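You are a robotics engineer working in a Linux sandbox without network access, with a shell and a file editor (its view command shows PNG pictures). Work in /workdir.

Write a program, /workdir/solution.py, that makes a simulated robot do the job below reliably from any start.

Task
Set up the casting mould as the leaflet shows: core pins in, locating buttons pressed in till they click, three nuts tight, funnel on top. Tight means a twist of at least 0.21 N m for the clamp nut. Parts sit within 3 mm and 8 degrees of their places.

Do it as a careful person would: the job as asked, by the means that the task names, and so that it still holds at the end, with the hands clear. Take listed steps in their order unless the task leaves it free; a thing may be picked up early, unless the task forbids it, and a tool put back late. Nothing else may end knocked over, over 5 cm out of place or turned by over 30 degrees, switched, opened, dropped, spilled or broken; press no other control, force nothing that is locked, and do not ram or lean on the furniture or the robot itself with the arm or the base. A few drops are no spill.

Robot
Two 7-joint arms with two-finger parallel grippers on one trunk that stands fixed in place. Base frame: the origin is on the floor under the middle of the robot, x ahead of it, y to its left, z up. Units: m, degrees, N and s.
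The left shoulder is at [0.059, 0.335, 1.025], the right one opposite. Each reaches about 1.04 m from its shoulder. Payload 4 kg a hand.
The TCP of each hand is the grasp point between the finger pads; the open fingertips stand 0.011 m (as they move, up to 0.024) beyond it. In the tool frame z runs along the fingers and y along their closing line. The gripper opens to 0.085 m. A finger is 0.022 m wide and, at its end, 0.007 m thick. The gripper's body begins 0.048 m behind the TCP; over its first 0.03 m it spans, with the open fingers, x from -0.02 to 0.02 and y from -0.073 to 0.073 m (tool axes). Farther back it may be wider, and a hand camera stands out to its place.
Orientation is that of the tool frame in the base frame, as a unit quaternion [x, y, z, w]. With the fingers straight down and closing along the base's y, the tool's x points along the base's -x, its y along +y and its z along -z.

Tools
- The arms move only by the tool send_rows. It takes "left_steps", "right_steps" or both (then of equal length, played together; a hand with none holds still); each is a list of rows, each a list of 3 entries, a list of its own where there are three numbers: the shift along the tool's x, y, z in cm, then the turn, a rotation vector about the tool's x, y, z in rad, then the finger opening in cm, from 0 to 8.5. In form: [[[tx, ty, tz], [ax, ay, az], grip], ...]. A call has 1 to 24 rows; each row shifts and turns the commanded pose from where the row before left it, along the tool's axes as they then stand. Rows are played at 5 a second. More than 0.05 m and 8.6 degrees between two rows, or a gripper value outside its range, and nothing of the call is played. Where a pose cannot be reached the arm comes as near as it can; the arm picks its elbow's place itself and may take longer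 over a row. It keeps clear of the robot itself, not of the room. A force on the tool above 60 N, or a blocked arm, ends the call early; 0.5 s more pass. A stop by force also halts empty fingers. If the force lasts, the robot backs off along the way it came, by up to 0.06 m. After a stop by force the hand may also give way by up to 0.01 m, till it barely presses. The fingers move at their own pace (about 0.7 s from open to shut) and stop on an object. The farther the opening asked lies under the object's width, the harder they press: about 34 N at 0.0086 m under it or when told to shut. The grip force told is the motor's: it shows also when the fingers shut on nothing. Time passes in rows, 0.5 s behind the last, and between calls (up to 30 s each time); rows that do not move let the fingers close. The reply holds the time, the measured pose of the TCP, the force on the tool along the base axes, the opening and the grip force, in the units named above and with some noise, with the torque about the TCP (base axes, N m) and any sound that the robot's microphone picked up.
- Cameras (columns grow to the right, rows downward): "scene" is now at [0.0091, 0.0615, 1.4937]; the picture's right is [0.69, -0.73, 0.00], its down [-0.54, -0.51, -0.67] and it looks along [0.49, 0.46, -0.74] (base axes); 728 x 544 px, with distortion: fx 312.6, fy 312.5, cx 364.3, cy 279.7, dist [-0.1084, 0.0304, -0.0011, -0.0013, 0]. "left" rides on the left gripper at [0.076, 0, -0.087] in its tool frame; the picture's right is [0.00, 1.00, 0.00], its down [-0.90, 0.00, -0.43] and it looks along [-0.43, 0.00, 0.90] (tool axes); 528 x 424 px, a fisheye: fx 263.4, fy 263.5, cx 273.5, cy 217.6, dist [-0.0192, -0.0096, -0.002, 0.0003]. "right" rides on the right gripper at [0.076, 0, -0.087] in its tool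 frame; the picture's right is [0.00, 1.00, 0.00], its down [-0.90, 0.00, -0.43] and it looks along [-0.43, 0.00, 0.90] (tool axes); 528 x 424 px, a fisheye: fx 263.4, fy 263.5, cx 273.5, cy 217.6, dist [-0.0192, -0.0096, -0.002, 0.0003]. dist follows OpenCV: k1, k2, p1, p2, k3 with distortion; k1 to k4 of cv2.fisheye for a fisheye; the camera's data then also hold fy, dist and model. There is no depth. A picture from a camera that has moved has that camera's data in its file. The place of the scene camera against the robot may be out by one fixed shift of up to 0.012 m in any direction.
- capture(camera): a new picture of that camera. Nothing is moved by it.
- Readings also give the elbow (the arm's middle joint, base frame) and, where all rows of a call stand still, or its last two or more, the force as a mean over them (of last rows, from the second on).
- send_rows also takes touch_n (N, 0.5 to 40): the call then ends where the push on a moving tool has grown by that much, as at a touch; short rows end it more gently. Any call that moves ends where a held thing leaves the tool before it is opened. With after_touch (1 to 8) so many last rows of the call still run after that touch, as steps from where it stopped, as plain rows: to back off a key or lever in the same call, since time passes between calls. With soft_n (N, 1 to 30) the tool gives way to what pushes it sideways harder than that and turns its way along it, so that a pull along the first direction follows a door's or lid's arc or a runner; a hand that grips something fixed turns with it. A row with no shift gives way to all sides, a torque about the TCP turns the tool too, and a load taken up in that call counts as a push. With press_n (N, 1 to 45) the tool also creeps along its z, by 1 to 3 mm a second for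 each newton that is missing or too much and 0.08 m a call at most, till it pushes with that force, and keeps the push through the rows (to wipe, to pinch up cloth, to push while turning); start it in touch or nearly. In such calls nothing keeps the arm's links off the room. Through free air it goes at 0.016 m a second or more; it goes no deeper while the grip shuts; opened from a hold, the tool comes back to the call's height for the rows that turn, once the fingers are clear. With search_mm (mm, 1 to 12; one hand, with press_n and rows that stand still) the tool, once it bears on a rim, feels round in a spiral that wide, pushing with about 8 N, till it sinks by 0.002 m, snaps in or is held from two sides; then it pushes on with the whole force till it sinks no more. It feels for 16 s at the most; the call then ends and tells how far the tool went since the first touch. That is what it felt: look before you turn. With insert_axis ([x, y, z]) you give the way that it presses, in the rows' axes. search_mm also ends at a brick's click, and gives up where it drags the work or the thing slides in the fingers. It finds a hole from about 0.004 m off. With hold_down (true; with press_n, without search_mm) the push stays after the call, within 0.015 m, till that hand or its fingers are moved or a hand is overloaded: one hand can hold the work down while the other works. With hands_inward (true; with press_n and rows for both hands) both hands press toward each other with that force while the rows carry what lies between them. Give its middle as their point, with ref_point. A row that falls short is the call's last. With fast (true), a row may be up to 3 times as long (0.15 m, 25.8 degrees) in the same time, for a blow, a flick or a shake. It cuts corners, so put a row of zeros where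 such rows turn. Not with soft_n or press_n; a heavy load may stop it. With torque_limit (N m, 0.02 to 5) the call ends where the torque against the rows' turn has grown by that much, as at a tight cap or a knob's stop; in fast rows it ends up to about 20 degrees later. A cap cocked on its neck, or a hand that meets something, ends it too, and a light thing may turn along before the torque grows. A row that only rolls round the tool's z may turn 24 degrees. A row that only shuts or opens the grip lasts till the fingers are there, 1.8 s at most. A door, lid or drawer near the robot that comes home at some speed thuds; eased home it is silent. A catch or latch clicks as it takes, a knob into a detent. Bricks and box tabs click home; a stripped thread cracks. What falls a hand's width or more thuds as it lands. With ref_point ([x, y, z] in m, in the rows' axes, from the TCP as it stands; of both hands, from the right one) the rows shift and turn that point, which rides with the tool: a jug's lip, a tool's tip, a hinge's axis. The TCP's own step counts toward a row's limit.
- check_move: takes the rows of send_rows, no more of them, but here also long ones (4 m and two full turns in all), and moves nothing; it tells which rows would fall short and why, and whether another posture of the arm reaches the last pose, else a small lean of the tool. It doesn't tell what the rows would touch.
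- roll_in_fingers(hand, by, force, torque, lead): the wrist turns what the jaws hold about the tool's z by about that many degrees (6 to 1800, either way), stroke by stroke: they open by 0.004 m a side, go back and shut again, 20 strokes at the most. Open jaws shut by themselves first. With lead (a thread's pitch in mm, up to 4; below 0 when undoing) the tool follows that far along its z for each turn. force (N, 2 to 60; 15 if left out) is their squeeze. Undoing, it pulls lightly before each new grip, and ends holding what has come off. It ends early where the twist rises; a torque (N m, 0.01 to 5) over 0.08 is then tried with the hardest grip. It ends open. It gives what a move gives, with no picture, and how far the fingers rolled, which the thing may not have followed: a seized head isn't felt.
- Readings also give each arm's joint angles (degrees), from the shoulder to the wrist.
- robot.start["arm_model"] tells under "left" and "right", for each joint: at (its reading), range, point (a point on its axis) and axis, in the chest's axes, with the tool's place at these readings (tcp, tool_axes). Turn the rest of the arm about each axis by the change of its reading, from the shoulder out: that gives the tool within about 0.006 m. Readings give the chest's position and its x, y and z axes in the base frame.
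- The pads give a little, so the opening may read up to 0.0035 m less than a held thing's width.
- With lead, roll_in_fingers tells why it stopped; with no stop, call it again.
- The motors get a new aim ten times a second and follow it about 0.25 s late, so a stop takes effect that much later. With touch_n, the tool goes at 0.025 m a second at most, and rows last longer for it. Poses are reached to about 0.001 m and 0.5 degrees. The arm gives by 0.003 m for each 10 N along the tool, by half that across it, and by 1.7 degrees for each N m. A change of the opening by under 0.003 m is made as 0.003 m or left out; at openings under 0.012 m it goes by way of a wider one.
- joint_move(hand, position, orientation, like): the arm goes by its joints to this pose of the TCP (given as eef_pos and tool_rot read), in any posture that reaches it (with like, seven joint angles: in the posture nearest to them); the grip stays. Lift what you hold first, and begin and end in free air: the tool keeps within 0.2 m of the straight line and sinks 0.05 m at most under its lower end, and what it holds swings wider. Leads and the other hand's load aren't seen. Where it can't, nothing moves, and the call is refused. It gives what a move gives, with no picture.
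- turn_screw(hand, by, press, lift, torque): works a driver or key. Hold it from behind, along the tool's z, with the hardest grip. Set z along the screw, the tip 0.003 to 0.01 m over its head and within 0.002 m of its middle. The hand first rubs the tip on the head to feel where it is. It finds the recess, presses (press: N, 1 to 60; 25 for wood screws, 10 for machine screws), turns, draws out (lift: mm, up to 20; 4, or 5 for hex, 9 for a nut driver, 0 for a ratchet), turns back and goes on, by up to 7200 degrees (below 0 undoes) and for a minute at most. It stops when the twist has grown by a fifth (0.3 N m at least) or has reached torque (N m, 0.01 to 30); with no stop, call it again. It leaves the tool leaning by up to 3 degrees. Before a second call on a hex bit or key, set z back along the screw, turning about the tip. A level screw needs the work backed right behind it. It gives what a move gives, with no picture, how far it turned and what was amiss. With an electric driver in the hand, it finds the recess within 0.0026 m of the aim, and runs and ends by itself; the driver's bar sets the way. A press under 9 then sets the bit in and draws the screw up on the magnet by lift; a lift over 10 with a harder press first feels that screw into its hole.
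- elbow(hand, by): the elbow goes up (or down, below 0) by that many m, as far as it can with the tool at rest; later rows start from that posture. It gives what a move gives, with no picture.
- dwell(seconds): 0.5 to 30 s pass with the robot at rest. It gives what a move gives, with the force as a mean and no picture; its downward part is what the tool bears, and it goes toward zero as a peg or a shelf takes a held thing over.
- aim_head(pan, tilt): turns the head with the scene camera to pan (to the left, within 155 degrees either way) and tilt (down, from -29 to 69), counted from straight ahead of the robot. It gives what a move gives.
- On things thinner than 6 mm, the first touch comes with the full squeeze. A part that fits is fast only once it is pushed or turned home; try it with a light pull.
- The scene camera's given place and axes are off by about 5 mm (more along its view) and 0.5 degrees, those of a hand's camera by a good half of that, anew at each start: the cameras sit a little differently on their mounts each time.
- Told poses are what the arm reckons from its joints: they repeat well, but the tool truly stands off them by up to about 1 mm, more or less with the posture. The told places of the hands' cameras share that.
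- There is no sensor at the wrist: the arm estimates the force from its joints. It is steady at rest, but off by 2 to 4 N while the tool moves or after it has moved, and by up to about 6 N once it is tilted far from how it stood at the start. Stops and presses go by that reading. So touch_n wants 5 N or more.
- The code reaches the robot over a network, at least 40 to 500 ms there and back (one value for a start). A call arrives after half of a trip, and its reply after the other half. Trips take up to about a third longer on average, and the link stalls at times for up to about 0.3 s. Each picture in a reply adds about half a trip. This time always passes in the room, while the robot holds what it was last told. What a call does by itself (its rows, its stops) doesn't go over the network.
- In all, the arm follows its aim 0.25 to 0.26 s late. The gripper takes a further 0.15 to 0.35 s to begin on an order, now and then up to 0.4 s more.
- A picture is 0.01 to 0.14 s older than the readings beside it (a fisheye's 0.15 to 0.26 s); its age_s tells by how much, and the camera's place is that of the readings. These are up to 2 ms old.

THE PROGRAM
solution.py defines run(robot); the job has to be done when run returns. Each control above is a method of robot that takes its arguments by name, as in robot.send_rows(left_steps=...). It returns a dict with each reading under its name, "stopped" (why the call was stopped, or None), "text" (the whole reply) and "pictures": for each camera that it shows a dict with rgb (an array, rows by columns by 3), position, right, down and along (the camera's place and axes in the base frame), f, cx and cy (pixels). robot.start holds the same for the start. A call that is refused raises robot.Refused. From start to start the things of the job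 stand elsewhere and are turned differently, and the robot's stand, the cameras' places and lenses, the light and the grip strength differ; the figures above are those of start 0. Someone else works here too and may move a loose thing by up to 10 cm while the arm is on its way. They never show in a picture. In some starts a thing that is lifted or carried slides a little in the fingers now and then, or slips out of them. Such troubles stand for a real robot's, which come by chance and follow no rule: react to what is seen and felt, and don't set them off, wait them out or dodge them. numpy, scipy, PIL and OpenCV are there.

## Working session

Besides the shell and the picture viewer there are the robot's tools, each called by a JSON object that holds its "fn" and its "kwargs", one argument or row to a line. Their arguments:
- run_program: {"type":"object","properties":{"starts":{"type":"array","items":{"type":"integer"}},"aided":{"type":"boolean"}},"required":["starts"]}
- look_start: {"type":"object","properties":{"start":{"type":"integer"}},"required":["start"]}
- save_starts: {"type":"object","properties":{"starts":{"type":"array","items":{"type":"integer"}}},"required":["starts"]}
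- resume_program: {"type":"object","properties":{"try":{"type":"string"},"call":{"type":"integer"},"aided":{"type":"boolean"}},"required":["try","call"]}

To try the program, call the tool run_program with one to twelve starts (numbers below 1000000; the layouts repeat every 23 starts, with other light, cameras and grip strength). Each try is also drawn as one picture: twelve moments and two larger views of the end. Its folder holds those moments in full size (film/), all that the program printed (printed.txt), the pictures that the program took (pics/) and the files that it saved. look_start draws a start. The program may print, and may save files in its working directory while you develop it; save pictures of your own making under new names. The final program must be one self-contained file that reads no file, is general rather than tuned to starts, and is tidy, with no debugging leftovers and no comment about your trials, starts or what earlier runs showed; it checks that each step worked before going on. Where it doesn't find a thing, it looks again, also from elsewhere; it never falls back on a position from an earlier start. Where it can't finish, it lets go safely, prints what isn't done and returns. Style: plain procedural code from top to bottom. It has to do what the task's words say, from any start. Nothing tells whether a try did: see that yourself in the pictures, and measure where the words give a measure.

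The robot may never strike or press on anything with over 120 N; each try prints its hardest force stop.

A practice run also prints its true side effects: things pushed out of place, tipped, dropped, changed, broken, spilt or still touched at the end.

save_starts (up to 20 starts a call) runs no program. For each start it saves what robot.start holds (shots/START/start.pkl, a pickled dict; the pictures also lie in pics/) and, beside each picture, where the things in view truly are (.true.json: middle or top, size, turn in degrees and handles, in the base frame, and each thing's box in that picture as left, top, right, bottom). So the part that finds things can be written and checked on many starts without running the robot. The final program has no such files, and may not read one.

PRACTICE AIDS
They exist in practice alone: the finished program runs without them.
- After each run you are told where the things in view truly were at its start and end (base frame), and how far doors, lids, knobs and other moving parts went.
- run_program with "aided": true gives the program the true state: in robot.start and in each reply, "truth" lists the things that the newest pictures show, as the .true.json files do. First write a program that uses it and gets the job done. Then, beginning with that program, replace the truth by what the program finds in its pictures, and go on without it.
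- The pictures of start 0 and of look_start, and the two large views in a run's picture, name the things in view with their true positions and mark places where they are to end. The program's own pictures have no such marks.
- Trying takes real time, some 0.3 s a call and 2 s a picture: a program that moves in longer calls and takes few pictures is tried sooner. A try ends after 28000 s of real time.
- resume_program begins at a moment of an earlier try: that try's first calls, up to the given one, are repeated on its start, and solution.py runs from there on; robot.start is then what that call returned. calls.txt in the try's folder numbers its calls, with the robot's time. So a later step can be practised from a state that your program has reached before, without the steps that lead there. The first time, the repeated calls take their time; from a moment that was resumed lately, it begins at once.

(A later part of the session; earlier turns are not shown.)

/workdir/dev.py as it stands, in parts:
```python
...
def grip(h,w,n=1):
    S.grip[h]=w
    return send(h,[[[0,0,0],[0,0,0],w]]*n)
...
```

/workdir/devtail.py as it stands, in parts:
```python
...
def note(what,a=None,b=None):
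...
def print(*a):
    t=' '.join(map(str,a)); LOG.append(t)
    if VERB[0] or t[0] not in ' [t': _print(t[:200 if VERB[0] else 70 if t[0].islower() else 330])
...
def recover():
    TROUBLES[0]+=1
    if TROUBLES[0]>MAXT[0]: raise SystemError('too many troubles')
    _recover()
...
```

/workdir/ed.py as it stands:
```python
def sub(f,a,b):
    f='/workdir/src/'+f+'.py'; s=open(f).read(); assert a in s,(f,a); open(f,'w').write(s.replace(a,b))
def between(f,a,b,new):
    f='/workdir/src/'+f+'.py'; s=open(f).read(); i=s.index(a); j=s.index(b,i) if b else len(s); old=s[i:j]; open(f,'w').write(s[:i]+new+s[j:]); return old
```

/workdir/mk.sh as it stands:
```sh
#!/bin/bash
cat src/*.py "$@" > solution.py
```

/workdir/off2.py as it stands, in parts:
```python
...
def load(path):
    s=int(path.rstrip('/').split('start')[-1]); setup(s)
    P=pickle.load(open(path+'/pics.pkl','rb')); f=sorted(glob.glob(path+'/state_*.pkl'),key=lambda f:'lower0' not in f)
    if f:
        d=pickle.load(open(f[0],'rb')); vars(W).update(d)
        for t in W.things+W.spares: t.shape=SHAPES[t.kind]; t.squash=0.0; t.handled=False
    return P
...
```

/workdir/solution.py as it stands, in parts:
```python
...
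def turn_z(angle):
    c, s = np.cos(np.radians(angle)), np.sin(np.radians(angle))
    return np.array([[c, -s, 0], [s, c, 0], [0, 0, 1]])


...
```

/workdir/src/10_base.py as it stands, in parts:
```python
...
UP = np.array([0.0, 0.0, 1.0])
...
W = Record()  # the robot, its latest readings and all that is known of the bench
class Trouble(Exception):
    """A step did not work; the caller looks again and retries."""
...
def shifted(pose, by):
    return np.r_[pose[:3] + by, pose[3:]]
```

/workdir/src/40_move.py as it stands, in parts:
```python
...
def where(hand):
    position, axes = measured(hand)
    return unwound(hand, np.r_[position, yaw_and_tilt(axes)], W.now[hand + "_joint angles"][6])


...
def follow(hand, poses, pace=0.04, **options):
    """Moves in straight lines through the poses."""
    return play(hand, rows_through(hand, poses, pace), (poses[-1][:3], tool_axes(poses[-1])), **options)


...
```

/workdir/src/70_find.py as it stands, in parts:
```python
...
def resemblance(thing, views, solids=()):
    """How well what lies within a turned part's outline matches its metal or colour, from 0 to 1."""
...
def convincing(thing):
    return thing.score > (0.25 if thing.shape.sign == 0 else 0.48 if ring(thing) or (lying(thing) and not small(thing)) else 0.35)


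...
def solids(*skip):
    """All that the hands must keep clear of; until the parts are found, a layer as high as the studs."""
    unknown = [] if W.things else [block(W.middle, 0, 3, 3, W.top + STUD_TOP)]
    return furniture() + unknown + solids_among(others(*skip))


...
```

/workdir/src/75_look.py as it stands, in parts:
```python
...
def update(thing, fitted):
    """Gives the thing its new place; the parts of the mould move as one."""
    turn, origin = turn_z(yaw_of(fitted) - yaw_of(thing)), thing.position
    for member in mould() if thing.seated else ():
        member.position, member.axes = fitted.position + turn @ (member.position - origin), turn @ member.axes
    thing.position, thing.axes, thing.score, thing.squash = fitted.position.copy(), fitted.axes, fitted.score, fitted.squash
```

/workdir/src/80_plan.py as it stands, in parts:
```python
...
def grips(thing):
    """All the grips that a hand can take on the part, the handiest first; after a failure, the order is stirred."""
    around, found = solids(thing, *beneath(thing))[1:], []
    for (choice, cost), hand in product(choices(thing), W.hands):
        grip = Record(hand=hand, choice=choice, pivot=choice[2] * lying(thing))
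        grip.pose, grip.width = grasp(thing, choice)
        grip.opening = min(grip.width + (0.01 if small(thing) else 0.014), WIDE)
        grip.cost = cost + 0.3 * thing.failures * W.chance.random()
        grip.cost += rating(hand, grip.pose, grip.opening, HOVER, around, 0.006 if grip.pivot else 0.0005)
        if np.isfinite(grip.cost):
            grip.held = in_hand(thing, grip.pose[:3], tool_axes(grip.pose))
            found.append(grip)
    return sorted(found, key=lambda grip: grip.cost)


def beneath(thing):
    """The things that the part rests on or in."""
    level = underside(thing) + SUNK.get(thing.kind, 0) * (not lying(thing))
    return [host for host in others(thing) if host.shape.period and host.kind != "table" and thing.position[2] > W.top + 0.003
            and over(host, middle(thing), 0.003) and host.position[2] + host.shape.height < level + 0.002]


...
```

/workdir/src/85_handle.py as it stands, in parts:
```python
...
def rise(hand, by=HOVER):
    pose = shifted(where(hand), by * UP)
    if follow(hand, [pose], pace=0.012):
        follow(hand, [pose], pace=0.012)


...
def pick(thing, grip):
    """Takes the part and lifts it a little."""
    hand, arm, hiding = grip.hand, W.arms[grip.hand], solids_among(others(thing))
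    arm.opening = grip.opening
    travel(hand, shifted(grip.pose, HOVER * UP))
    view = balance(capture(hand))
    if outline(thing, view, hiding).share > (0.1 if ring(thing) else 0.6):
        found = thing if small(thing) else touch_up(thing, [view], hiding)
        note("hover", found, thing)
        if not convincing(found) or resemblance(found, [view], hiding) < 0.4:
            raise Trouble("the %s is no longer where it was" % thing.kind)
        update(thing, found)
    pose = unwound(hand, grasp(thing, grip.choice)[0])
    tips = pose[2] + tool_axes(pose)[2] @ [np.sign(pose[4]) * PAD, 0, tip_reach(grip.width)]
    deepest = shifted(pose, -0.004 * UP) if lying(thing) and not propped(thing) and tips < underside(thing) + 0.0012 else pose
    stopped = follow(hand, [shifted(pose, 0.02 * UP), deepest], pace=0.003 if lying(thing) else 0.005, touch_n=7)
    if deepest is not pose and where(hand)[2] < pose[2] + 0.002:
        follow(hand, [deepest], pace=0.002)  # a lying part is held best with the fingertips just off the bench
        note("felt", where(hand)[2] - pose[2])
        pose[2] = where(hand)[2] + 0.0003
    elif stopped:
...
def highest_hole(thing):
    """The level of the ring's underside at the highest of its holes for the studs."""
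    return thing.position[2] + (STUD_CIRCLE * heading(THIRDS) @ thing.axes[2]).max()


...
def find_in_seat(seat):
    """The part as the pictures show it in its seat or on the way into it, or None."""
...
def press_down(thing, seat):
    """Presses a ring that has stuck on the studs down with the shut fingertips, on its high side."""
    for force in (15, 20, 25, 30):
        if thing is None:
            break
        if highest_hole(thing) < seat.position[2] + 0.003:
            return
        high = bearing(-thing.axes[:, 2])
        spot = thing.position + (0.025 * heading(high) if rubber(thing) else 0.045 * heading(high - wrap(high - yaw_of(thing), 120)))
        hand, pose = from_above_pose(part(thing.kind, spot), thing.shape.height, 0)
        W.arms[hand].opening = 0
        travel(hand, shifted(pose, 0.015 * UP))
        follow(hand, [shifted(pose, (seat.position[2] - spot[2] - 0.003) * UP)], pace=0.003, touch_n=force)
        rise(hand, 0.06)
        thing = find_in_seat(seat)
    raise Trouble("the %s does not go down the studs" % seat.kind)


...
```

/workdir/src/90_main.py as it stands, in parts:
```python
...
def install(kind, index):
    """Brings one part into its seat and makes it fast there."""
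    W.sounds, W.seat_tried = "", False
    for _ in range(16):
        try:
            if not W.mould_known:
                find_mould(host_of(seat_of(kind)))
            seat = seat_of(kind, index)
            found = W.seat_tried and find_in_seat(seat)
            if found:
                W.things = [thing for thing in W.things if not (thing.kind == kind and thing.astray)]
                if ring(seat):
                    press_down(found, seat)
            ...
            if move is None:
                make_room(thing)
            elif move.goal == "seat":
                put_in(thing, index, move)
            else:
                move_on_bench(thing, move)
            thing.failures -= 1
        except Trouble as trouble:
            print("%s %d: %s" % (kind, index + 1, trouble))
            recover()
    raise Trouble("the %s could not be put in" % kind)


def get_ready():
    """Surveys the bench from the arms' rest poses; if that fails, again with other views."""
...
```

```bash
cd /workdir; cat > p_.py <<'EOF'
from ed import *
sub('85_handle','''        follow(hand, [shifted(pose, (seat.position[2] - spot[2] - 0.003) * UP)], pace=0.003, touch_n=force)
        rise(hand, 0.06)
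        thing = find_in_seat(seat)
''','''        home = shifted(pose, (seat.position[2] - spot[2]) * UP)
        follow(hand, [shifted(home, -0.004 * UP)], pace=0.003, touch_n=force)
        felt = where(hand)[2] - home[2]
        note("felt", felt)
        rise(hand, 0.06)
        thing = find_in_seat(seat)
        if thing and abs(felt) < 0.0015 and highest_hole(thing) < seat.position[2] + 0.006:
            return
''')
sub('85_handle','''        if not convincing(found) or resemblance(found, [view], hiding) < 0.4:
            raise Trouble("the %s is no longer where it was" % thing.kind)
        update(thing, found)
''','''        if convincing(found) and resemblance(found, [view], hiding) > 0.4:
            update(thing, found)
        elif thing.failures < 2:
            raise Trouble("the %s is no longer where it was" % thing.kind)
''')
sub('80_plan','''    """All the grips that a hand can take on the part, the handiest first; after a failure, the order is stirred."""
    around, found = solids(thing, *beneath(thing))[1:], []
''','''    """All the grips that a hand can take on the part, the handiest first.

    After a failure the order is stirred, and the fingers may brush past the part's neighbours.
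    """
    around, found = solids(thing, *beneath(thing))[1:], []
    least_room = 0.0005 - 0.0007 * min(thing.failures, 3)
''')
sub('80_plan','''0.006 if grip.pivot else 0.0005)''','''0.006 if grip.pivot else least_room)''')
sub('90_main','''    W.sounds, W.seat_tried = "", False
    for _ in range(16):
''','''    W.sounds, W.seat_tried, troubles = "", False, []
    for _ in range(20):
''')
sub('90_main','''            print("%s %d: %s" % (kind, index + 1, trouble))
            recover()
''','''            print("%s %d: %s" % (kind, index + 1, trouble))
            recover()
            troubles.append(str(trouble))
            if troubles.count(troubles[-1]) > 5:
                break
''')
EOF
python p_.py; ./mk.sh devtail.py; python -c "import solution"; cat lg.sh rs.sh; ls runs | tail -8
```

```text
#!/bin/bash
f=runs/$1/log.txt; [ -f $f ] || f=runs/$1/printed.txt
sed '/^Traceback/,$d' $f | grep -v "roll None" | sed 's/array//; s/turn \[/t[/; s/true-m/T/; s/  */ /g; s/\[ /[/g; s/ \]/]/g; s/-0\. /0 /g; s/-0\.\]/0]/g; s/0\. /0 /g; s/ t\[0 0 0\.*\]//; s/\.0,/,/g; s/; the commanded.*//; s/send_rows //; s/ sq-*0.0 / /; s/ tilt 0//; s/the force on the tool changed by as much as was asked/touch/; s/ \[\]$//; s/the twist at the wrist rose to the torque asked for.*/tight/' | cut -c1-140 | sed -n "/${2:-.}/,/${3:-zzz}/p"
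#!/bin/bash
# prints call number for saved states of a run
grep -o "saved .* at t=[0-9.]*" runs/$1/log.txt | while read a n b t; do t=${t#t=}; echo -n "$n: "; awk -v t=$t '$4=="dwell" && ($2-t)^2<0.006{print $1}' runs/$1/calls.txt; done
049_start9
050_start13
050_start2
050_start9
051_start0
051_start1
051_start16
051_start5
```

{"fn": "run_program", "kwargs": {
  "starts": [69,70,71,72,73,74,75,76],
  "aided": true
}}

```text
start 69: the program ran to its end; ended at 1952 s after 773 calls; force stops 0; side effects: none; picture: runs/052_start69/film.png
truly, at the start (base frame, m): mould table middle [0.535, 0.39, 0.907], turned -90.0 degrees; lower mould half middle [0.435, 0.56, 0.878], turned -70.0 degrees; core pin middle [0.491, 0.682, 0.882], turned 27.0 degrees; core pin middle [0.343, 0.394, 0.882], turned 158.0 degrees; core pin middle [0.567, 0.273, 0.882], turned -144.0 degrees; upper mould half middle [0.613, 0.57, 0.878], turned -105.0 degrees; clamp plate middle [0.402, 0.736, 0.874], turned -86.0 degrees; pouring funnel middle [0.687, 0.324, 0.893], turned -88.0 degrees; locating button middle [0.442, 0.337, 0.877], turned -152.0 degrees; locating button middle [0.356, 0.28, 0.877], turned -23.0 degrees; locating button middle [0.626, 0.235, 0.877], turned 142.0 degrees; clamp nut middle [0.774, 0.33, 0.877], turned -98.0 degrees; clamp nut middle [0.762, 0.266, 0.877], turned -150.0 degrees; clamp nut middle [0.475, 0.272, 0.877], turned -137.0 degrees; fan setting middle [0.581, -0.1, 0.807], turned -90.0 degrees
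truly, at the end (base frame, m): mould table middle [0.535, 0.39, 0.907], turned -90.0 degrees; lower mould half middle [0.535, 0.39, 0.892], turned 150.0 degrees; core pin middle [0.499, 0.391, 0.903], turned 76.0 degrees; core pin middle [0.552, 0.421, 0.903], turned -113.0 degrees; upper mould half middle [0.535, 0.39, 0.908], turned 30.0 degrees; clamp plate middle [0.528, 0.378, 0.92], turned 150.0 degrees; pouring funnel middle [0.535, 0.391, 0.933], turned 168.0 degrees; clamp nut middle [0.599, 0.39, 0.931], turned -19.0 degrees; clamp nut middle [0.503, 0.446, 0.931], turned 144.0 degrees; clamp nut middle [0.503, 0.335, 0.931], turned -127.0 degrees
truly, parts that move: top drawer slides from 0 (shut) to 445 (open) mm: 0 at the start, 0 to 0 on the way, 0 at the end; second drawer slides from 0 (shut) to 445 (open) mm: 0 at the start, 0 to 0 on the way, 0 at the end
The mould is set up.

start 70: the program ran to its end; ended at 1842 s after 770 calls; force stops 0; side effects: none; picture: runs/052_start70/film.png
truly, at the start (base frame, m): mould table middle [0.39, -0.535, 0.907], turned 180.0 degrees; lower mould half middle [0.56, -0.435, 0.878], turned -160.0 degrees; core pin middle [0.759, -0.408, 0.882], turned 125.0 degrees; core pin middle [0.273, -0.516, 0.882], turned 97.0 degrees; core pin middle [0.247, -0.388, 0.882], turned -159.0 degrees; upper mould half middle [0.57, -0.613, 0.878], turned 165.0 degrees; clamp plate middle [0.778, -0.555, 0.874], turned -119.0 degrees; pouring funnel middle [0.304, -0.694, 0.893], turned -89.0 degrees; locating button middle [0.692, -0.435, 0.877], turned -77.0 degrees; locating button middle [0.242, -0.444, 0.877], turned -144.0 degrees; locating button middle [0.281, -0.45, 0.877],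 turned -90.0 degrees; clamp nut middle [0.42, -0.653, 0.877], turned -180.0 degrees; clamp nut middle [0.289, -0.408, 0.877], turned 178.0 degrees; clamp nut middle [0.343, -0.839, 0.877], turned 74.0 degrees; leaflet middle [0.6, -0.801, 1.003], turned 180.0 degrees; top drawer middle [0.53, -0.543, 0.738], slid to 0.0 (shut 0.0, open 0.445)
truly, at the end (base frame, m): mould table middle [0.39, -0.535, 0.907], turned -180.0 degrees; lower mould half middle [0.39, -0.535, 0.892], turned 60.0 degrees; core pin middle [0.391, -0.499, 0.903], turned 95.0 degrees; core pin middle [0.36, -0.553, 0.903], turned -173.0 degrees; core pin middle [0.422, -0.553, 0.903], turned 88.0 degrees; upper mould half middle [0.391, -0.535, 0.908], turned -60.0 degrees; clamp plate middle [0.379, -0.529, 0.92], turned 60.0 degrees; pouring funnel middle [0.39, -0.535, 0.933], turned 1.0 degrees; locating button middle [0.391, -0.574, 0.903], turned 44.0 degrees; locating button middle [0.424, -0.516, 0.903], turned -120.0 degrees; locating button middle [0.357, -0.516, 0.903], turned -116.0 degrees; clamp nut middle [0.334, -0.503, 0.931], turned 30.0 degrees; clamp nut middle [0.445, -0.503, 0.931], turned 9.0 degrees; clamp nut middle [0.39, -0.599, 0.931], turned 169.0 degrees; leaflet middle [0.6, -0.801, 1.003], turned 180.0 degrees
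truly, parts that move: top drawer slides from 0 (shut) to 445 (open) mm: 0 at the start, 0 to 0 on the way, 0 at the end; second drawer slides from 0 (shut) to 445 (open) mm: 0 at the start, 0 to 0 on the way, 0 at the end
button 2: the button is no longer where it was
The mould is set up.

start 71: the program ran to its end; ended at 1795 s after 750 calls; force stops 0; side effects: none; picture: runs/052_start71/film.png
truly, at the start (base frame, m): mould table middle [0.619, -0.138, 0.907], turned -135.0 degrees; lower mould half middle [0.668, 0.053, 0.878], turned -115.0 degrees; core pin middle [0.89, 0.077, 0.882], turned -139.0 degrees; core pin middle [0.458, -0.138, 0.882], turned -109.0 degrees; core pin middle [0.428, -0.122, 0.882], turned 105.0 degrees; upper mould half middle [0.801, -0.066, 0.878], turned -150.0 degrees; clamp plate middle [0.776, 0.193, 0.874], turned -137.0 degrees; pouring funnel middle [0.725, -0.366, 0.893], turned -35.0 degrees; locating button middle [0.512, -0.199, 0.877], turned 21.0 degrees; locating button middle [0.398, -0.102, 0.877], turned 96.0 degrees; locating button middle [0.49, -0.094, 0.888], turned -135.0 degrees; clamp nut middle [0.438, -0.043, 0.877], turned -55.0 degrees; clamp nut middle [0.599, -0.283, 0.877], turned -67.0 degrees; clamp nut middle [0.707, -0.273, 0.877], turned -55.0 degrees
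truly, at the end (base frame, m): mould table middle [0.619, -0.138, 0.907], turned -135.0 degrees; lower mould half middle [0.618, -0.139, 0.892], turned -15.0 degrees; core pin middle [0.653, -0.129, 0.903], turned -140.0 degrees; core pin middle [0.609, -0.173, 0.903], turned 160.0 degrees; core pin middle [0.593, -0.113, 0.903], turned 15.0 degrees; upper mould half middle [0.618, -0.138, 0.908], turned -135.0 degrees; clamp plate middle [0.606, -0.141, 0.92], turned 105.0 degrees; pouring funnel middle [0.619, -0.138, 0.933], turned -172.0 degrees; locating button middle [0.581, -0.149, 0.903], turned -42.0 degrees; locating button middle [0.646, -0.166, 0.903], turned -75.0 degrees; clamp nut middle [0.557, -0.155, 0.931], turned -22.0 degrees; clamp nut middle [0.664, -0.183, 0.931], turned -35.0 degrees; clamp nut middle [0.635, -0.076, 0.931], turned 152.0 degrees; fan setting middle [0.305, -0.517, 0.807], turned -135.0 degrees
truly, parts that move: top drawer slides from 0 (shut) to 445 (open) mm: 0 at the start, 0 to 0 on the way, 0 at the end; second drawer slides from 0 (shut) to 445 (open) mm: 0 at the start, 0 to 0 on the way, 0 at the end
The mould is set up.

start 72: the program ran to its end; ended at 2164 s after 869 calls; force stops 0; side effects: mould nut2 on the floor; picture: runs/052_start72/film.png
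truly, at the start (base frame, m): mould table middle [0.619, -0.138, 0.907], turned -135.0 degrees; lower mould half middle [0.668, 0.053, 0.878], turned -115.0 degrees; core pin middle [0.421, -0.1, 0.882], turned -109.0 degrees; core pin middle [0.534, -0.24, 0.882], turned 147.0 degrees; core pin middle [0.459, -0.142, 0.882], turned -40.0 degrees; upper mould half middle [0.801, -0.065, 0.878], turned -150.0 degrees; clamp plate middle [0.844, 0.147, 0.874], turned -32.0 degrees; pouring funnel middle [0.626, -0.295, 0.893], turned -136.0 degrees; locating button middle [0.524, -0.199, 0.877], turned 41.0 degrees; locating button middle [0.577, -0.252, 0.877], turned -119.0 degrees; locating button middle [0.486, -0.173, 0.877], turned 83.0 degrees; clamp nut middle [0.692, -0.267, 0.877], turned -99.0 degrees; clamp nut middle [0.715, -0.354, 0.877], turned -141.0 degrees; clamp nut middle [0.781, -0.41, 0.877], turned 64.0 degrees; fan setting middle [0.305, -0.517, 0.807], turned -135.0 degrees
truly, at the end (base frame, m): mould table middle [0.619, -0.138, 0.907], turned -135.0 degrees; lower mould half middle [0.619, -0.137, 0.892], turned 105.0 degrees; core pin middle [0.653, -0.128, 0.903], turned 101.0 degrees; upper mould half middle [0.619, -0.138, 0.908], turned -135.0 degrees; clamp plate middle [0.628, -0.146, 0.92], turned -135.0 degrees; pouring funnel middle [0.626, -0.295, 0.893], turned -136.0 degrees; clamp nut middle [0.664, -0.183, 0.931], turned 132.0 degrees; clamp nut middle [0.635, -0.076, 0.931], turned -138.0 degrees; leaflet middle [0.955, -0.177, 1.003], turned -135.0 degrees; top drawer middle [0.723, -0.044, 0.738], slid to 0.0 (shut 0.0, open 0.445); fan setting middle [0.305, -0.517, 0.807], turned -135.0 degrees
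truly, parts that move: top drawer slides from 0 (shut) to 445 (open) mm: 0 at the start, 0 to 0 on the way, 0 at the end; second drawer slides from 0 (shut) to 445 (open) mm: 0 at the start, 0 to 0 on the way, 0 at the end
nut 3: the nut slipped out of the fingers
nut 3: no loose nut was where it had been seen
nut 3: no loose nut was where it had been seen
nut 3: no loose nut was where it had been seen
nut 3: no loose nut was where it had been seen

start 73: the program ran to its end; ended at 2123 s after 850 calls; force stops 0; side effects: none; picture: runs/052_start73/film.png
truly, at the start (base frame, m): mould table middle [0.619, -0.138, 0.907], turned -135.0 degrees; lower mould half middle [0.668, 0.053, 0.878], turned -115.0 degrees; core pin middle [0.64, -0.271, 0.882], turned -69.0 degrees; core pin middle [0.413, -0.114, 0.882], turned 20.0 degrees; core pin middle [0.428, -0.063, 0.882], turned -179.0 degrees; upper mould half middle [0.801, -0.066, 0.878], turned -150.0 degrees; clamp plate middle [0.855, 0.159, 0.874], turned -104.0 degrees; pouring funnel middle [0.716, -0.355, 0.893], turned 18.0 degrees; locating button middle [0.529, -0.214, 0.877], turned -61.0 degrees; locating button middle [0.458, -0.166, 0.877], turned -154.0 degrees; locating button middle [0.688, -0.267, 0.877], turned -131.0 degrees; clamp nut middle [0.617, -0.312, 0.877], turned -42.0 degrees; clamp nut middle [0.722, -0.205, 0.877], turned -121.0 degrees; clamp nut middle [0.566, -0.25, 0.877], turned 117.0 degrees
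truly, at the end (base frame, m): mould table middle [0.618, -0.138, 0.907], turned -135.0 degrees; lower mould half middle [0.619, -0.138, 0.892], turned 105.0 degrees; core pin middle [0.653, -0.128, 0.903], turned -57.0 degrees; core pin middle [0.593, -0.113, 0.903], turned 24.0 degrees; core pin middle [0.609, -0.173, 0.903], turned 152.0 degrees; upper mould half middle [0.618, -0.138, 0.908], turned -135.0 degrees; clamp plate middle [0.628, -0.148, 0.92], turned -135.0 degrees; pouring funnel middle [0.617, -0.139, 0.933], turned 48.0 degrees; locating button middle [0.646, -0.165, 0.903], turned -106.0 degrees; locating button middle [0.629, -0.1, 0.903], turned -46.0 degrees; locating button middle [0.581, -0.148, 0.903], turned 0.0 degrees; clamp nut middle [0.556, -0.155, 0.931], turned 88.0 degrees; clamp nut middle [0.635, -0.076, 0.931], turned -44.0 degrees; clamp nut middle [0.664, -0.183, 0.931], turned 159.0 degrees; fan setting middle [0.305, -0.517, 0.807], turned -135.0 degrees
truly, parts that move: top drawer slides from 0 (shut) to 445 (open) mm: 0 at the start, 0 to 0 on the way, 0 at the end; second drawer slides from 0 (shut) to 445 (open) mm: 0 at the start, 0 to 0 on the way, 0 at the end
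lower 1: the lower slipped out of the fingers
plate 1: the plate is no longer where it was
The mould is set up.

start 74: the program ran to its end; ended at 2210 s after 896 calls; force stops 0; side effects: none; picture: runs/052_start74/film.png
truly, at the start (base frame, m): mould table middle [0.619, -0.138, 0.907], turned -135.0 degrees; lower mould half middle [0.668, 0.053, 0.878], turned -115.0 degrees; core pin middle [0.424, -0.093, 0.882], turned -6.0 degrees; core pin middle [0.502, 0.01, 0.882], turned -127.0 degrees; core pin middle [0.443, -0.144, 0.882], turned 121.0 degrees; upper mould half middle [0.801, -0.065, 0.878], turned -150.0 degrees; clamp plate middle [0.782, 0.2, 0.874], turned -140.0 degrees; pouring funnel middle [0.664, -0.303, 0.893], turned 127.0 degrees; locating button middle [0.565, -0.059, 0.877], turned 65.0 degrees; locating button middle [0.493, -0.163, 0.877], turned 11.0 degrees; locating button middle [0.4, -0.124, 0.877], turned -61.0 degrees; clamp nut middle [0.57, -0.254, 0.877], turned -167.0 degrees; clamp nut middle [0.739, -0.353, 0.877], turned -170.0 degrees; clamp nut middle [0.695, -0.389, 0.877], turned 22.0 degrees
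truly, at the end (base frame, m): mould table middle [0.619, -0.138, 0.907], turned -135.0 degrees; lower mould half middle [0.618, -0.138, 0.892], turned 105.0 degrees; core pin middle [0.593, -0.112, 0.903], turned -170.0 degrees; core pin middle [0.608, -0.173, 0.903], turned 6.0 degrees; core pin middle [0.653, -0.129, 0.903], turned 63.0 degrees; upper mould half middle [0.618, -0.138, 0.908], turned 105.0 degrees; clamp plate middle [0.622, -0.125, 0.92], turned -15.0 degrees; pouring funnel middle [0.618, -0.138, 0.933], turned -143.0 degrees; locating button middle [0.646, -0.165, 0.903], turned -16.0 degrees; clamp nut middle [0.635, -0.076, 0.931], turned -155.0 degrees; clamp nut middle [0.664, -0.183, 0.931], turned 28.0 degrees; clamp nut middle [0.557, -0.154, 0.931], turned 138.0 degrees; fan setting middle [0.305, -0.517, 0.807], turned -135.0 degrees
truly, parts that move: top drawer slides from 0 (shut) to 445 (open) mm: 0 at the start, 0 to 0 on the way, 0 at the end; second drawer slides from 0 (shut) to 445 (open) mm: 0 at the start, 0 to 0 on the way, 0 at the end
The mould is set up.

start 75: the program ran to its end; ended at 2032 s after 837 calls; force stops 0; side effects: none; picture: runs/052_start75/film.png
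truly, at the start (base frame, m): mould table middle [0.619, -0.138, 0.907], turned -135.0 degrees; lower mould half middle [0.662, 0.083, 0.878], turned 138.0 degrees; core pin middle [0.471, -0.161, 0.882], turned -35.0 degrees; core pin middle [0.44, -0.142, 0.882], turned -49.0 degrees; core pin middle [0.578, 0.016, 0.882], turned 79.0 degrees; upper mould half middle [0.801, -0.066, 0.878], turned -150.0 degrees; clamp plate middle [0.793, 0.193, 0.874], turned 38.0 degrees; pouring funnel middle [0.639, -0.284, 0.893], turned -143.0 degrees; locating button middle [0.505, -0.214, 0.877], turned -178.0 degrees; locating button middle [0.494, -0.122, 0.877], turned -26.0 degrees; locating button middle [0.625, -0.352, 0.877], turned 124.0 degrees; clamp nut middle [0.694, -0.229, 0.877], turned -131.0 degrees; clamp nut middle [0.746, -0.384, 0.877], turned 4.0 degrees; clamp nut middle [0.696, -0.352, 0.877], turned 37.0 degrees
truly, at the end (base frame, m): mould table middle [0.619, -0.138, 0.907], turned -135.0 degrees; lower mould half middle [0.618, -0.139, 0.892], turned 105.0 degrees; core pin middle [0.593, -0.114, 0.903], turned -139.0 degrees; upper mould half middle [0.618, -0.138, 0.908], turned 105.0 degrees; clamp plate middle [0.606, -0.141, 0.92], turned 105.0 degrees; pouring funnel middle [0.619, -0.138, 0.933], turned 67.0 degrees; clamp nut middle [0.635, -0.076, 0.931], turned -172.0 degrees; clamp nut middle [0.557, -0.155, 0.931], turned 147.0 degrees; clamp nut middle [0.664, -0.183, 0.931], turned -1.0 degrees; fan setting middle [0.305, -0.517, 0.807], turned -135.0 degrees
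truly, parts that move: top drawer slides from 0 (shut) to 445 (open) mm: 0 at the start, 0 to 0 on the way, 0 at the end; second drawer slides from 0 (shut) to 445 (open) mm: 0 at the start, 0 to 0 on the way, 0 at the end
lower 1: the lower slipped out of the fingers
The mould is set up.

start 76: the program ran to its end; ended at 2063 s after 804 calls; force stops 0; side effects: none; picture: runs/052_start76/film.png
truly, at the start (base frame, m): mould table middle [0.619, -0.138, 0.907], turned -135.0 degrees; lower mould half middle [0.668, 0.053, 0.878], turned -115.0 degrees; core pin middle [0.502, -0.174, 0.882], turned 117.0 degrees; core pin middle [0.437, -0.028, 0.882], turned 125.0 degrees; core pin middle [0.447, -0.172, 0.882], turned 103.0 degrees; upper mould half middle [0.801, -0.065, 0.878], turned -150.0 degrees; clamp plate middle [0.779, 0.183, 0.874], turned -134.0 degrees; pouring funnel middle [0.685, -0.308, 0.893], turned 112.0 degrees; locating button middle [0.606, -0.292, 0.877], turned -104.0 degrees; locating button middle [0.408, -0.099, 0.877], turned -96.0 degrees; locating button middle [0.454, -0.122, 0.877], turned -96.0 degrees; clamp nut middle [0.736, -0.213, 0.877], turned -128.0 degrees; clamp nut middle [0.756, -0.366, 0.877], turned -137.0 degrees; clamp nut middle [0.548, -0.235, 0.877], turned -136.0 degrees
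truly, at the end (base frame, m): mould table middle [0.619, -0.138, 0.907], turned -135.0 degrees; lower mould half middle [0.619, -0.138, 0.892], turned 105.0 degrees; core pin middle [0.653, -0.129, 0.903], turned -4.0 degrees; core pin middle [0.609, -0.173, 0.903], turned -56.0 degrees; core pin middle [0.593, -0.113, 0.903], turned 68.0 degrees; upper mould half middle [0.619, -0.138, 0.908], turned 105.0 degrees; clamp plate middle [0.606, -0.142, 0.92], turned 105.0 degrees; pouring funnel middle [0.619, -0.139, 0.933], turned -38.0 degrees; locating button middle [0.646, -0.166, 0.903], turned 73.0 degrees; locating button middle [0.581, -0.148, 0.903], turned -14.0 degrees; clamp nut middle [0.635, -0.076, 0.931], turned -30.0 degrees; clamp nut middle [0.557, -0.154, 0.931], turned -9.0 degrees; clamp nut middle [0.664, -0.183, 0.931], turned -110.0 degrees; fan setting middle [0.305, -0.517, 0.807], turned -135.0 degrees
truly, parts that move: top drawer slides from 0 (shut) to 445 (open) mm: 0 at the start, 0 to 0 on the way, 0 at the end; second drawer slides from 0 (shut) to 445 (open) mm: 0 at the start, 0 to 0 on the way, 0 at the end
The mould is set up.
```

```bash
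cd /workdir; grep -n "plan nut" runs/052_start72/log.txt; ./lg.sh 052_start72 "saved nut2" "no loose" | head -30; grep -n "left the tool\|thud\|heard" runs/052_start72/log.txt | tail -5; for s in 73 75; do ./lg.sh 052_start$s "saved lower0" "saved pin0" | head -30; done
```

```text
151:  p83 plan nut 0.70 [ 692.9 -267.8  877.1]  ('seat', 'right', [225.0, 0.0, 0.0, 0.0], 135, '0.0') true-m [-0.9  0.8 -0.1] yaw -99.0 tilt 0 t=1160
164:  p87 plan nut 0.71 [ 714.7 -353.9  877.1]  ('seat', 'right', [45.0, 0.0, 0.0, 0.0], 75, '0.0') true-m [ 0.3 -0.1 -0.1] yaw -141.0 tilt 0 t=1435
177:  p91 plan nut 0.70 [ 780.7 -409.8  877.1]  ('seat', 'right', [330.0, 10.0, 0.0, 0.0], 195, '0.5') true-m [ 0.3 -0.2 -0.1] yaw 64.0 tilt 0 t=1719
[saved nut2 at t=1712.10]
 p91 plan nut 0.70 [780.7 -409.8 877.1] ('seat', 'right', [330, 10, 0, 0.0], 195, '0.5') T [0.3 -0.2 -0.1] yaw 64.0 t=1719
 p91 elbow q3 -11 [-1. 0.1 -0.2] t=1729.9
 p92 hover nut 0.66 [0.4 0 0] T [0 -0.3 -0.1] yaw 64.0 
 p92 hand nut 0.66 [0.2 0.3 0] T [-0.2 -0.6 -0.1] yaw 64.0 w30.0
 p92 way r 778 -408 919 y330 t10 > 739 -404 949 y330 t10 > 560 -153 987 y195 t10 t=1748.4
 ! 677 None stopped in row 6 (right hand): the held thing left the tool
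nut 3: the nut slipped out of the fingers
 ! 678 thud None
 p93 sits nut -0.00 [-0.5 1. -2.] T [78.5 76.4 1.9] yaw -138.0 
 p94 sits nut -0.00 [1. -1. 19.] T [106. -28.6 -19.1] yaw 132.0 
 p98 elbow q3 14 [1. 0.4 0.2] t=1800.9
 p102 elbow q3 24 [0.7 1. 1.1] t=1830.4
nut 3: no loose nut was where it had been seen
182:   ! 677 send_rows None stopped in row 6 (right hand): the held thing left the tool; the commanded pose is now the measured one
184:   ! 678 send_rows thud None
[saved lower0 at t=215.10]
 p19 mould table 0.77 [-0.9 -0.5 0] T [1.1 0.3 0.] yaw -135.0 
 p20 plan lower 0.83 [667.6 54.5 878.] ('seat', 'right', [270, -10, -1, 0.0], 120, '0.2') T [0.4 -1.5 0.] yaw -115.0 t=244
 p21 mould table 0.81 [-0.1 -0.5 0] T [1.2 0.8 0.] yaw -135.0 
 p21 elbow q3 -22 [-1.5 0.2 -1.1] t=266.6
 p22 hover lower 0.81 [1.6 -2.1 0.] t[0 0 -0.1] T [-1.1 0.6 0.] yaw -115.0 
 p23 hand lower 0.78 [2. -1.1 0] T [-2.1 1.7 0.] yaw -115.0 sq3.6 w58.5
 ! 120 None stopped in row 4 (right hand): the held thing left the tool
lower 1: the lower slipped out of the fingers
 p26 plan lower 0.81 [668. 53.5 878.] ('seat', 'right', [270, -10, -1, 0.0], 120, '0.2') T [0 -0.5 0.] yaw -115.0 t=312
 p27 mould table 0.75 [0.2 0.2 0] t[0 0 0.1] T [1.1 0.6 0.] yaw -135.0 
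 p28 hover lower 0.81 [1.1 -1. 0.] t[0 0 -0.1] T [-1.1 0.4 0.] yaw -115.0 
 p29 hand lower 0.78 [2.2 -1.6 0.] t[0 0 -0.2] T [-3.2 2. 0.] yaw -115.0 sq3.6 w57.9
 p29 way r 629 68 917 y245 t-10 > 596 45 987 y245 t-10 > 661 -125 985 y105 t-10 t=348.7
 p29 elbow q3 -22 [-0.3 0.3 0] t=352.5
 p30 slid lower 0.84 was 0.52 [0 -0.4 -3.1] t[-3.4 -0.1 0.] T [3.1 1.7 0.9] yaw 105.0 tilt 4 sq3.5
 p30 over lower 0.84 [0 0.4 60.6] t[-0.8 0.4 -120.1] 
 p30 eased 58.6 w58.5 F0.0
 p30 eased 58.6 w58.5 F0.0
 p30 down 50.5 [([0.9, 0.7, 1.3])]
 p31 slid lower 0.12 was 0.12 [-0.1 -0.1 -0.4] t[1. -0.8 -1.1] T [1.1 2. -50.1] yaw 105.0 sq3.6
 p32 sits lower 0.73 [0.4 0.4 -0.2] t[0 -0.2 0.1] T [0.7 1.2 0.2] yaw 105.0 
[saved pin0 at t=387.90]
[saved lower0 at t=198.40]
 p19 mould table 0.75 [-1.2 0.9 0] t[0 0 0.2] T [0.9 -0.1 -1.3] yaw -135.0 
 p20 plan lower 0.85 [662.6 84. 879.3] ('seat', 'right', [270, -10, -1, 0.0], 120, '0.2') T [-0.6 -1. -1.3] yaw 138.0 t=224
 p21 mould table 0.74 [-0.6 -0.6 0] t[0 0 -0.2] T [1.5 0.5 -1.3] yaw -135.0 
 p22 hover lower 0.80 [0.1 -2. 0.] t[0 0 -0.3] T [-0.7 1. -1.3] yaw 138.0 
 p23 hand lower 0.76 [0.1 -0.3 0] t[0 0 -0.2] T [-0.7 1.4 -1.3] yaw 137.0 sq3.0 w58.9
 p23 way r 617 90 918 y257 t-10 > 585 66 988 y257 t-10 > 661 -124 986 y105 t-10 t=255.6
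 p23 elbow q3 -21 [-0.7 0.1 0.3] t=259.2
 ! 113 None stopped in row 5 (right hand): the held thing left the tool
lower 1: the lower slipped out of the fingers
 p24 sits lower 0.05 [1.3 -1.1 20.7] t[0.6 -0.8 0.1] T [-12.8 37.6 16.] yaw 28.0 tilt 32 
 p25 sits lower 0.09 [-1.6 -0.4 62.4] t[-1.1 -0.4 -0.3] T [-9.9 36.8 -25.7] yaw 28.0 tilt 32 
 p28 plan lower 0.81 [605.4 -102.8 931.3] ('stand', 'right', [-30, 10, 1, 0.0], 80, '3.7') T [0.6 0.8 -1.3] yaw 28.0 tilt 32 t=286
 p29 hover lower 0.77 [-0.4 -0.9 0] t[0 0 -0.3] T [1. 1.7 -1.3] yaw 28.0 tilt 32 
 p30 hand lower 0.75 [-0.9 0.7 -2.1] t[0.3 0.5 1.9] T [0.8 1. 0.8] yaw 30.0 tilt 32 sq2.0 w59.2
 p30 way r 621 -144 967 y211 t-21 > 596 43 1038 y80 t10 > 628 66 918 y80 t10 t=311.6
 p31 plan lower 0.81 [672. 60.4 879.3] ('seat', 'right', [150, -10, -1, 0.0], 120, '0.2') T [-1. 0.6 -1.3] yaw -100.0 t=338
 p32 mould table 0.74 [0 -0.1 0] t[0 0 0.3] T [1.6 0.6 -1.3] yaw -135.0 
 p33 hover lower 0.79 [-0.3 -1. 0.] t[0 0 -0.5] T [-0.7 1.6 -1.3] yaw -100.0 
 p34 hand lower 0.75 [0.2 -0.2 0.] t[0 0 0.2] T [-0.9 1.7 -1.3] yaw -100.0 sq2.4 w58.9
 p34 way r 627 65 918 y260 t-10 > 594 42 988 y260 t-10 > 660 -125 986 y105 t-10 t=372.8
 p35 slid lower 0.83 was 0.82 [-0.5 -0.1 -0.7] t[0.4 0.3 0.] T [0.8 0 -0.8] yaw 105.0 sq2.7
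 p35 over lower 0.75 [0 0.3 59.5] t[0.1 0.3 -0.1] 
 p35 eased 59.4 w59.2 F0.1
 p35 eased 59.4 w59.2 F0.1
 p35 down 49.9 [([-1.3, -0.8, 0.4])]
 p36 slid lower 0.17 was 0.06 [0.9 1.7 -1.4] t[10.8 3.1 -1.1] T [1.2 -2.8 -49.7] yaw 105.0 sq3.4
 p37 sits lower 0.72 [1. -0.5 0.3] t[-0.6 0.6 -0.2] T [0.6 0.1 -1.5] yaw 105.0 
[saved pin0 at t=403.90]
```

View /workdir/runs/052_start72/film.png

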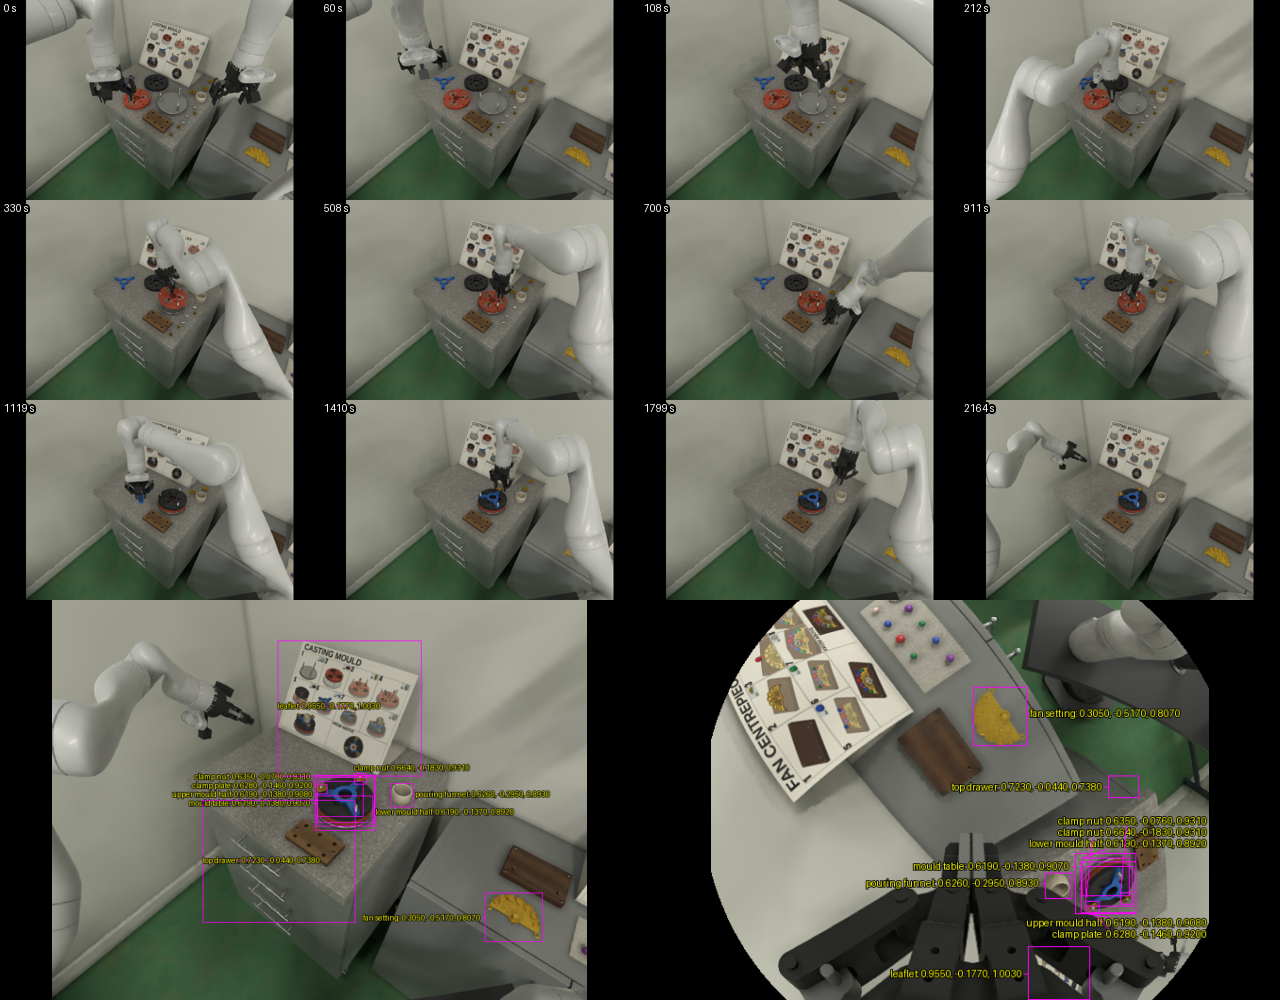

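```bash
cd /workdir; for d in runs/0[3-5]*; do f=$d/log.txt; [ -f $f ] || continue; n=$(grep -c "slipped out" $f); inj=$(grep -c Injected $f); [ $n -gt 0 ] && echo "$(basename $d) inj=$inj $(grep "slipped out" $f | sed 's/: the.*//' | tr '\n' ',') thud=$(grep -c thud $f) done=$(grep -c 'is set up' $f)"; done; ls runs | wc -l; ls runs | sed 's/_.*//' | uniq -c | tail -22 | tr '\n' ' '; grep "^top" runs/052_start72/log.txt
```

```text
039_start51 inj=0 lower 1, thud=0 done=1
039_start60 inj=0 button 3, thud=1 done=0
042_start56 inj=0 nut 2, thud=0 done=0
042_start63 inj=0 button 2,button 2, thud=0 done=0
042_start66 inj=0 button 1, thud=1 done=0
049_start13 inj=2 lower 1, thud=0 done=0
050_start13 inj=6 upper 1, thud=0 done=1
051_start5 inj=4 nut 1, thud=1 done=1
052_start72 inj=0 nut 3, thud=1 done=0
052_start73 inj=0 lower 1, thud=0 done=1
052_start75 inj=0 lower 1, thud=0 done=1
108
      1 031       1 032       1 033       1 034      10 035       1 036       1 037       1 038       8 039       1 040       1 041      12 042       1 043       1 044       1 045       1 046       1 047       1 048       3 049       3 050       4 051       8 052 top 0.8701 [303.4 295.4] ra0.78 lo0.78 up0.93 pl0.91 ta0.71 fu0.69 nu0.79 nu0.75 nu0.50 pi0.85 pi0.85 pi0.84 bu0.44 bu0.45 bu0.31 t=218
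```

```bash
cd /workdir; sed -n '674,681p' runs/052_start72/calls.txt | cut -c1-200; cat > t_bb.py <<'EOF'
import pickle,sys,numpy as np
from solution import *
d=pickle.load(open('runs/052_start72/state_nut2.pkl','rb')); b=d['bench']
print(b.centre,b.yaw,b.half,b.leaflet)
for p in ([.781,-.41,.87],[.739,-.404,.87],[.619,-.138,.87],[.626,-.295,.87]): print(((np.array(p)-b.centre)@turn_z(b.yaw))*1000)
EOF
python t_bb.py; cat t_plan.py | head -40; cat st.py | head -20
```

```text
674 1743.3 s send_rows
675 1744.9 s send_rows
676 1746.6 s send_rows
677 1748.4 s send_rows
678 1750.6 s send_rows
679 1752.1 s send_rows
680 1754.0 s send_rows
681 1756.9 s send_rows
from off import *
import json
def world(s):
    setup(s); T={}
    for f in glob.glob(f'/workdir/shots/{s}/pics/*.true.json'):
        for t in json.load(open(f))['things']: T[(t['name'],tuple(t['centre']))]=t
    W.things=[]; W.top=0.87; W.chance=np.random.default_rng(0)
    for k,n in NAMES.items():
        for t in T.values():
            if t['name']==n:
                p=tpart(k,t)
                if k=='plate': p.position+=0.0135*heading(t['yaw']-90)
                W.things.append(p)
                if k=='table': yaw=t['yaw']
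    yaw,o=min(((-90,(0.535,0.39)),(180,(0.39,-0.535)),(-135,(0.619,-0.138))),key=lambda a:gap(a[1],the('table').position)); o=np.r_[o,0.87]
    R=turn_z(yaw); W.middle=o
    W.bench=Record(centre=o+R@[-0.14,0.065,0],yaw=yaw,half=np.array([0.3,0.29]),leaflet=(-0.28,0.14,0.109))
    W.things.append(part('rack',o+R@[0.016,-0.143,0],R))
    W.hands=[h for h in HANDS if gap(W.arms[h].shoulder,the('lower').position)<0.85]
    return R,o
def do(t,p,seat):
    pose={'seat':lambda:seating_pose(p.grip.held,seat,p.yaw),'stand':lambda:upright_pose(p.grip.held,p.place,p.yaw),'lay':lambda:laying_pose(p.grip,p.place,p.yaw)}[p.goal]()
    print('%s%s%d%s(%.1f)'%(p.grip.hand[0].upper(),p.goal[:2],p.grip.pose[4],'/%d'%p.grip.choice[0] if p.goal=='lay' else 'a'*bool(p.grip.choice[3]),p.cost),end=' ')
    n=as_held(p.grip.held,pose[:3],tool_axes(pose)); t.position,t.axes=n.position,n.axes
if __name__=='__main__':
  for s in map(int,sys.argv[1:]):
    R,o=world(s); print('==',s,len(W.hands),end=' ')
    t0=time.time()
    for kind in STEPS:
        for i,t in enumerate([t for t in W.things if t.kind==kind]):
            seat=seat_of(kind,i); print('|',kind[:3],end=' ') if i==0 else print(',',end='')
            for n in range(5):
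                p=plan(t,seat)
                if p is None: print('FAIL',((t.position-o)@R*1000)[:2],end=' '); break
                do(t,p,seat)
                if p.goal=='seat': break
            t.position,t.axes,t.seated=seat.position,seat.axes,True
    print('%.0fs'%(time.time()-t0),flush=True)
import re,glob,sys,numpy as np
def vec(l,key): 
    m=re.search(key+r' \[([^\]]*)\]',l); return np.array(m.group(1).split(),float) if m else None
rows={}
for f in sorted(sum([glob.glob('runs/%s*/log.txt'%r) for r in sys.argv[1:]],[])):
    cur=None
    for l in open(f):
        w=l.split()
        if len(w)<3: continue
        if w[1]=='plan':
            cur=None
            if "'seat'" in l and w[2] in('pin','button','nut','funnel'):
                cur=dict(kind=w[2],score=float(w[3]),downs=[],run=f[5:-8],p=w[0],yaw=float(re.search(r"', \[([-0-9.]*)",l).group(1))); rows.setdefault(w[2],[]).append(cur)
        elif cur:
            if w[1]=='hand': cur['T']=vec(l,'true-m')
            if w[1]=='mould' and 'M' not in cur: cur['M']=vec(l,'true-m')
            if w[1]=='down': cur['downs'].append(float(w[2]))
            if w[1]=='sits': cur=None
for k,r in rows.items():
    r=[c for c in r if c['downs'] and c.get('T') is not None]
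```

```bash
cd /workdir; python - <<'EOF'
import pickle,sys,numpy as np
from solution import *
d=pickle.load(open('runs/052_start72/state_nut2.pkl','rb')); b=d['bench']
sys.stdout.write(str((b.centre,b.yaw,b.half,b.leaflet))+'\n')
for p in ([.781,-.41,.87],[.739,-.404,.87],[.619,-.138,.87],[.626,-.295,.87]): sys.stdout.write(str(((np.array(p)-b.centre)@turn_z(b.yaw))*1000)+'\n')
EOF
```

```text
(array([ 0.8, -0.1,  0.9]), np.float64(-135.00411419152496), array([0.3, 0.3]), (np.float64(-0.28452257061881736), np.float64(0.13547742938118265), np.float64(0.10493626195033216)))
[215.4 239.4  -0.2]
[240.8 205.5  -0.2]
[137.6 -67.4  -0.2]
[243.7  48.5  -0.2]
```

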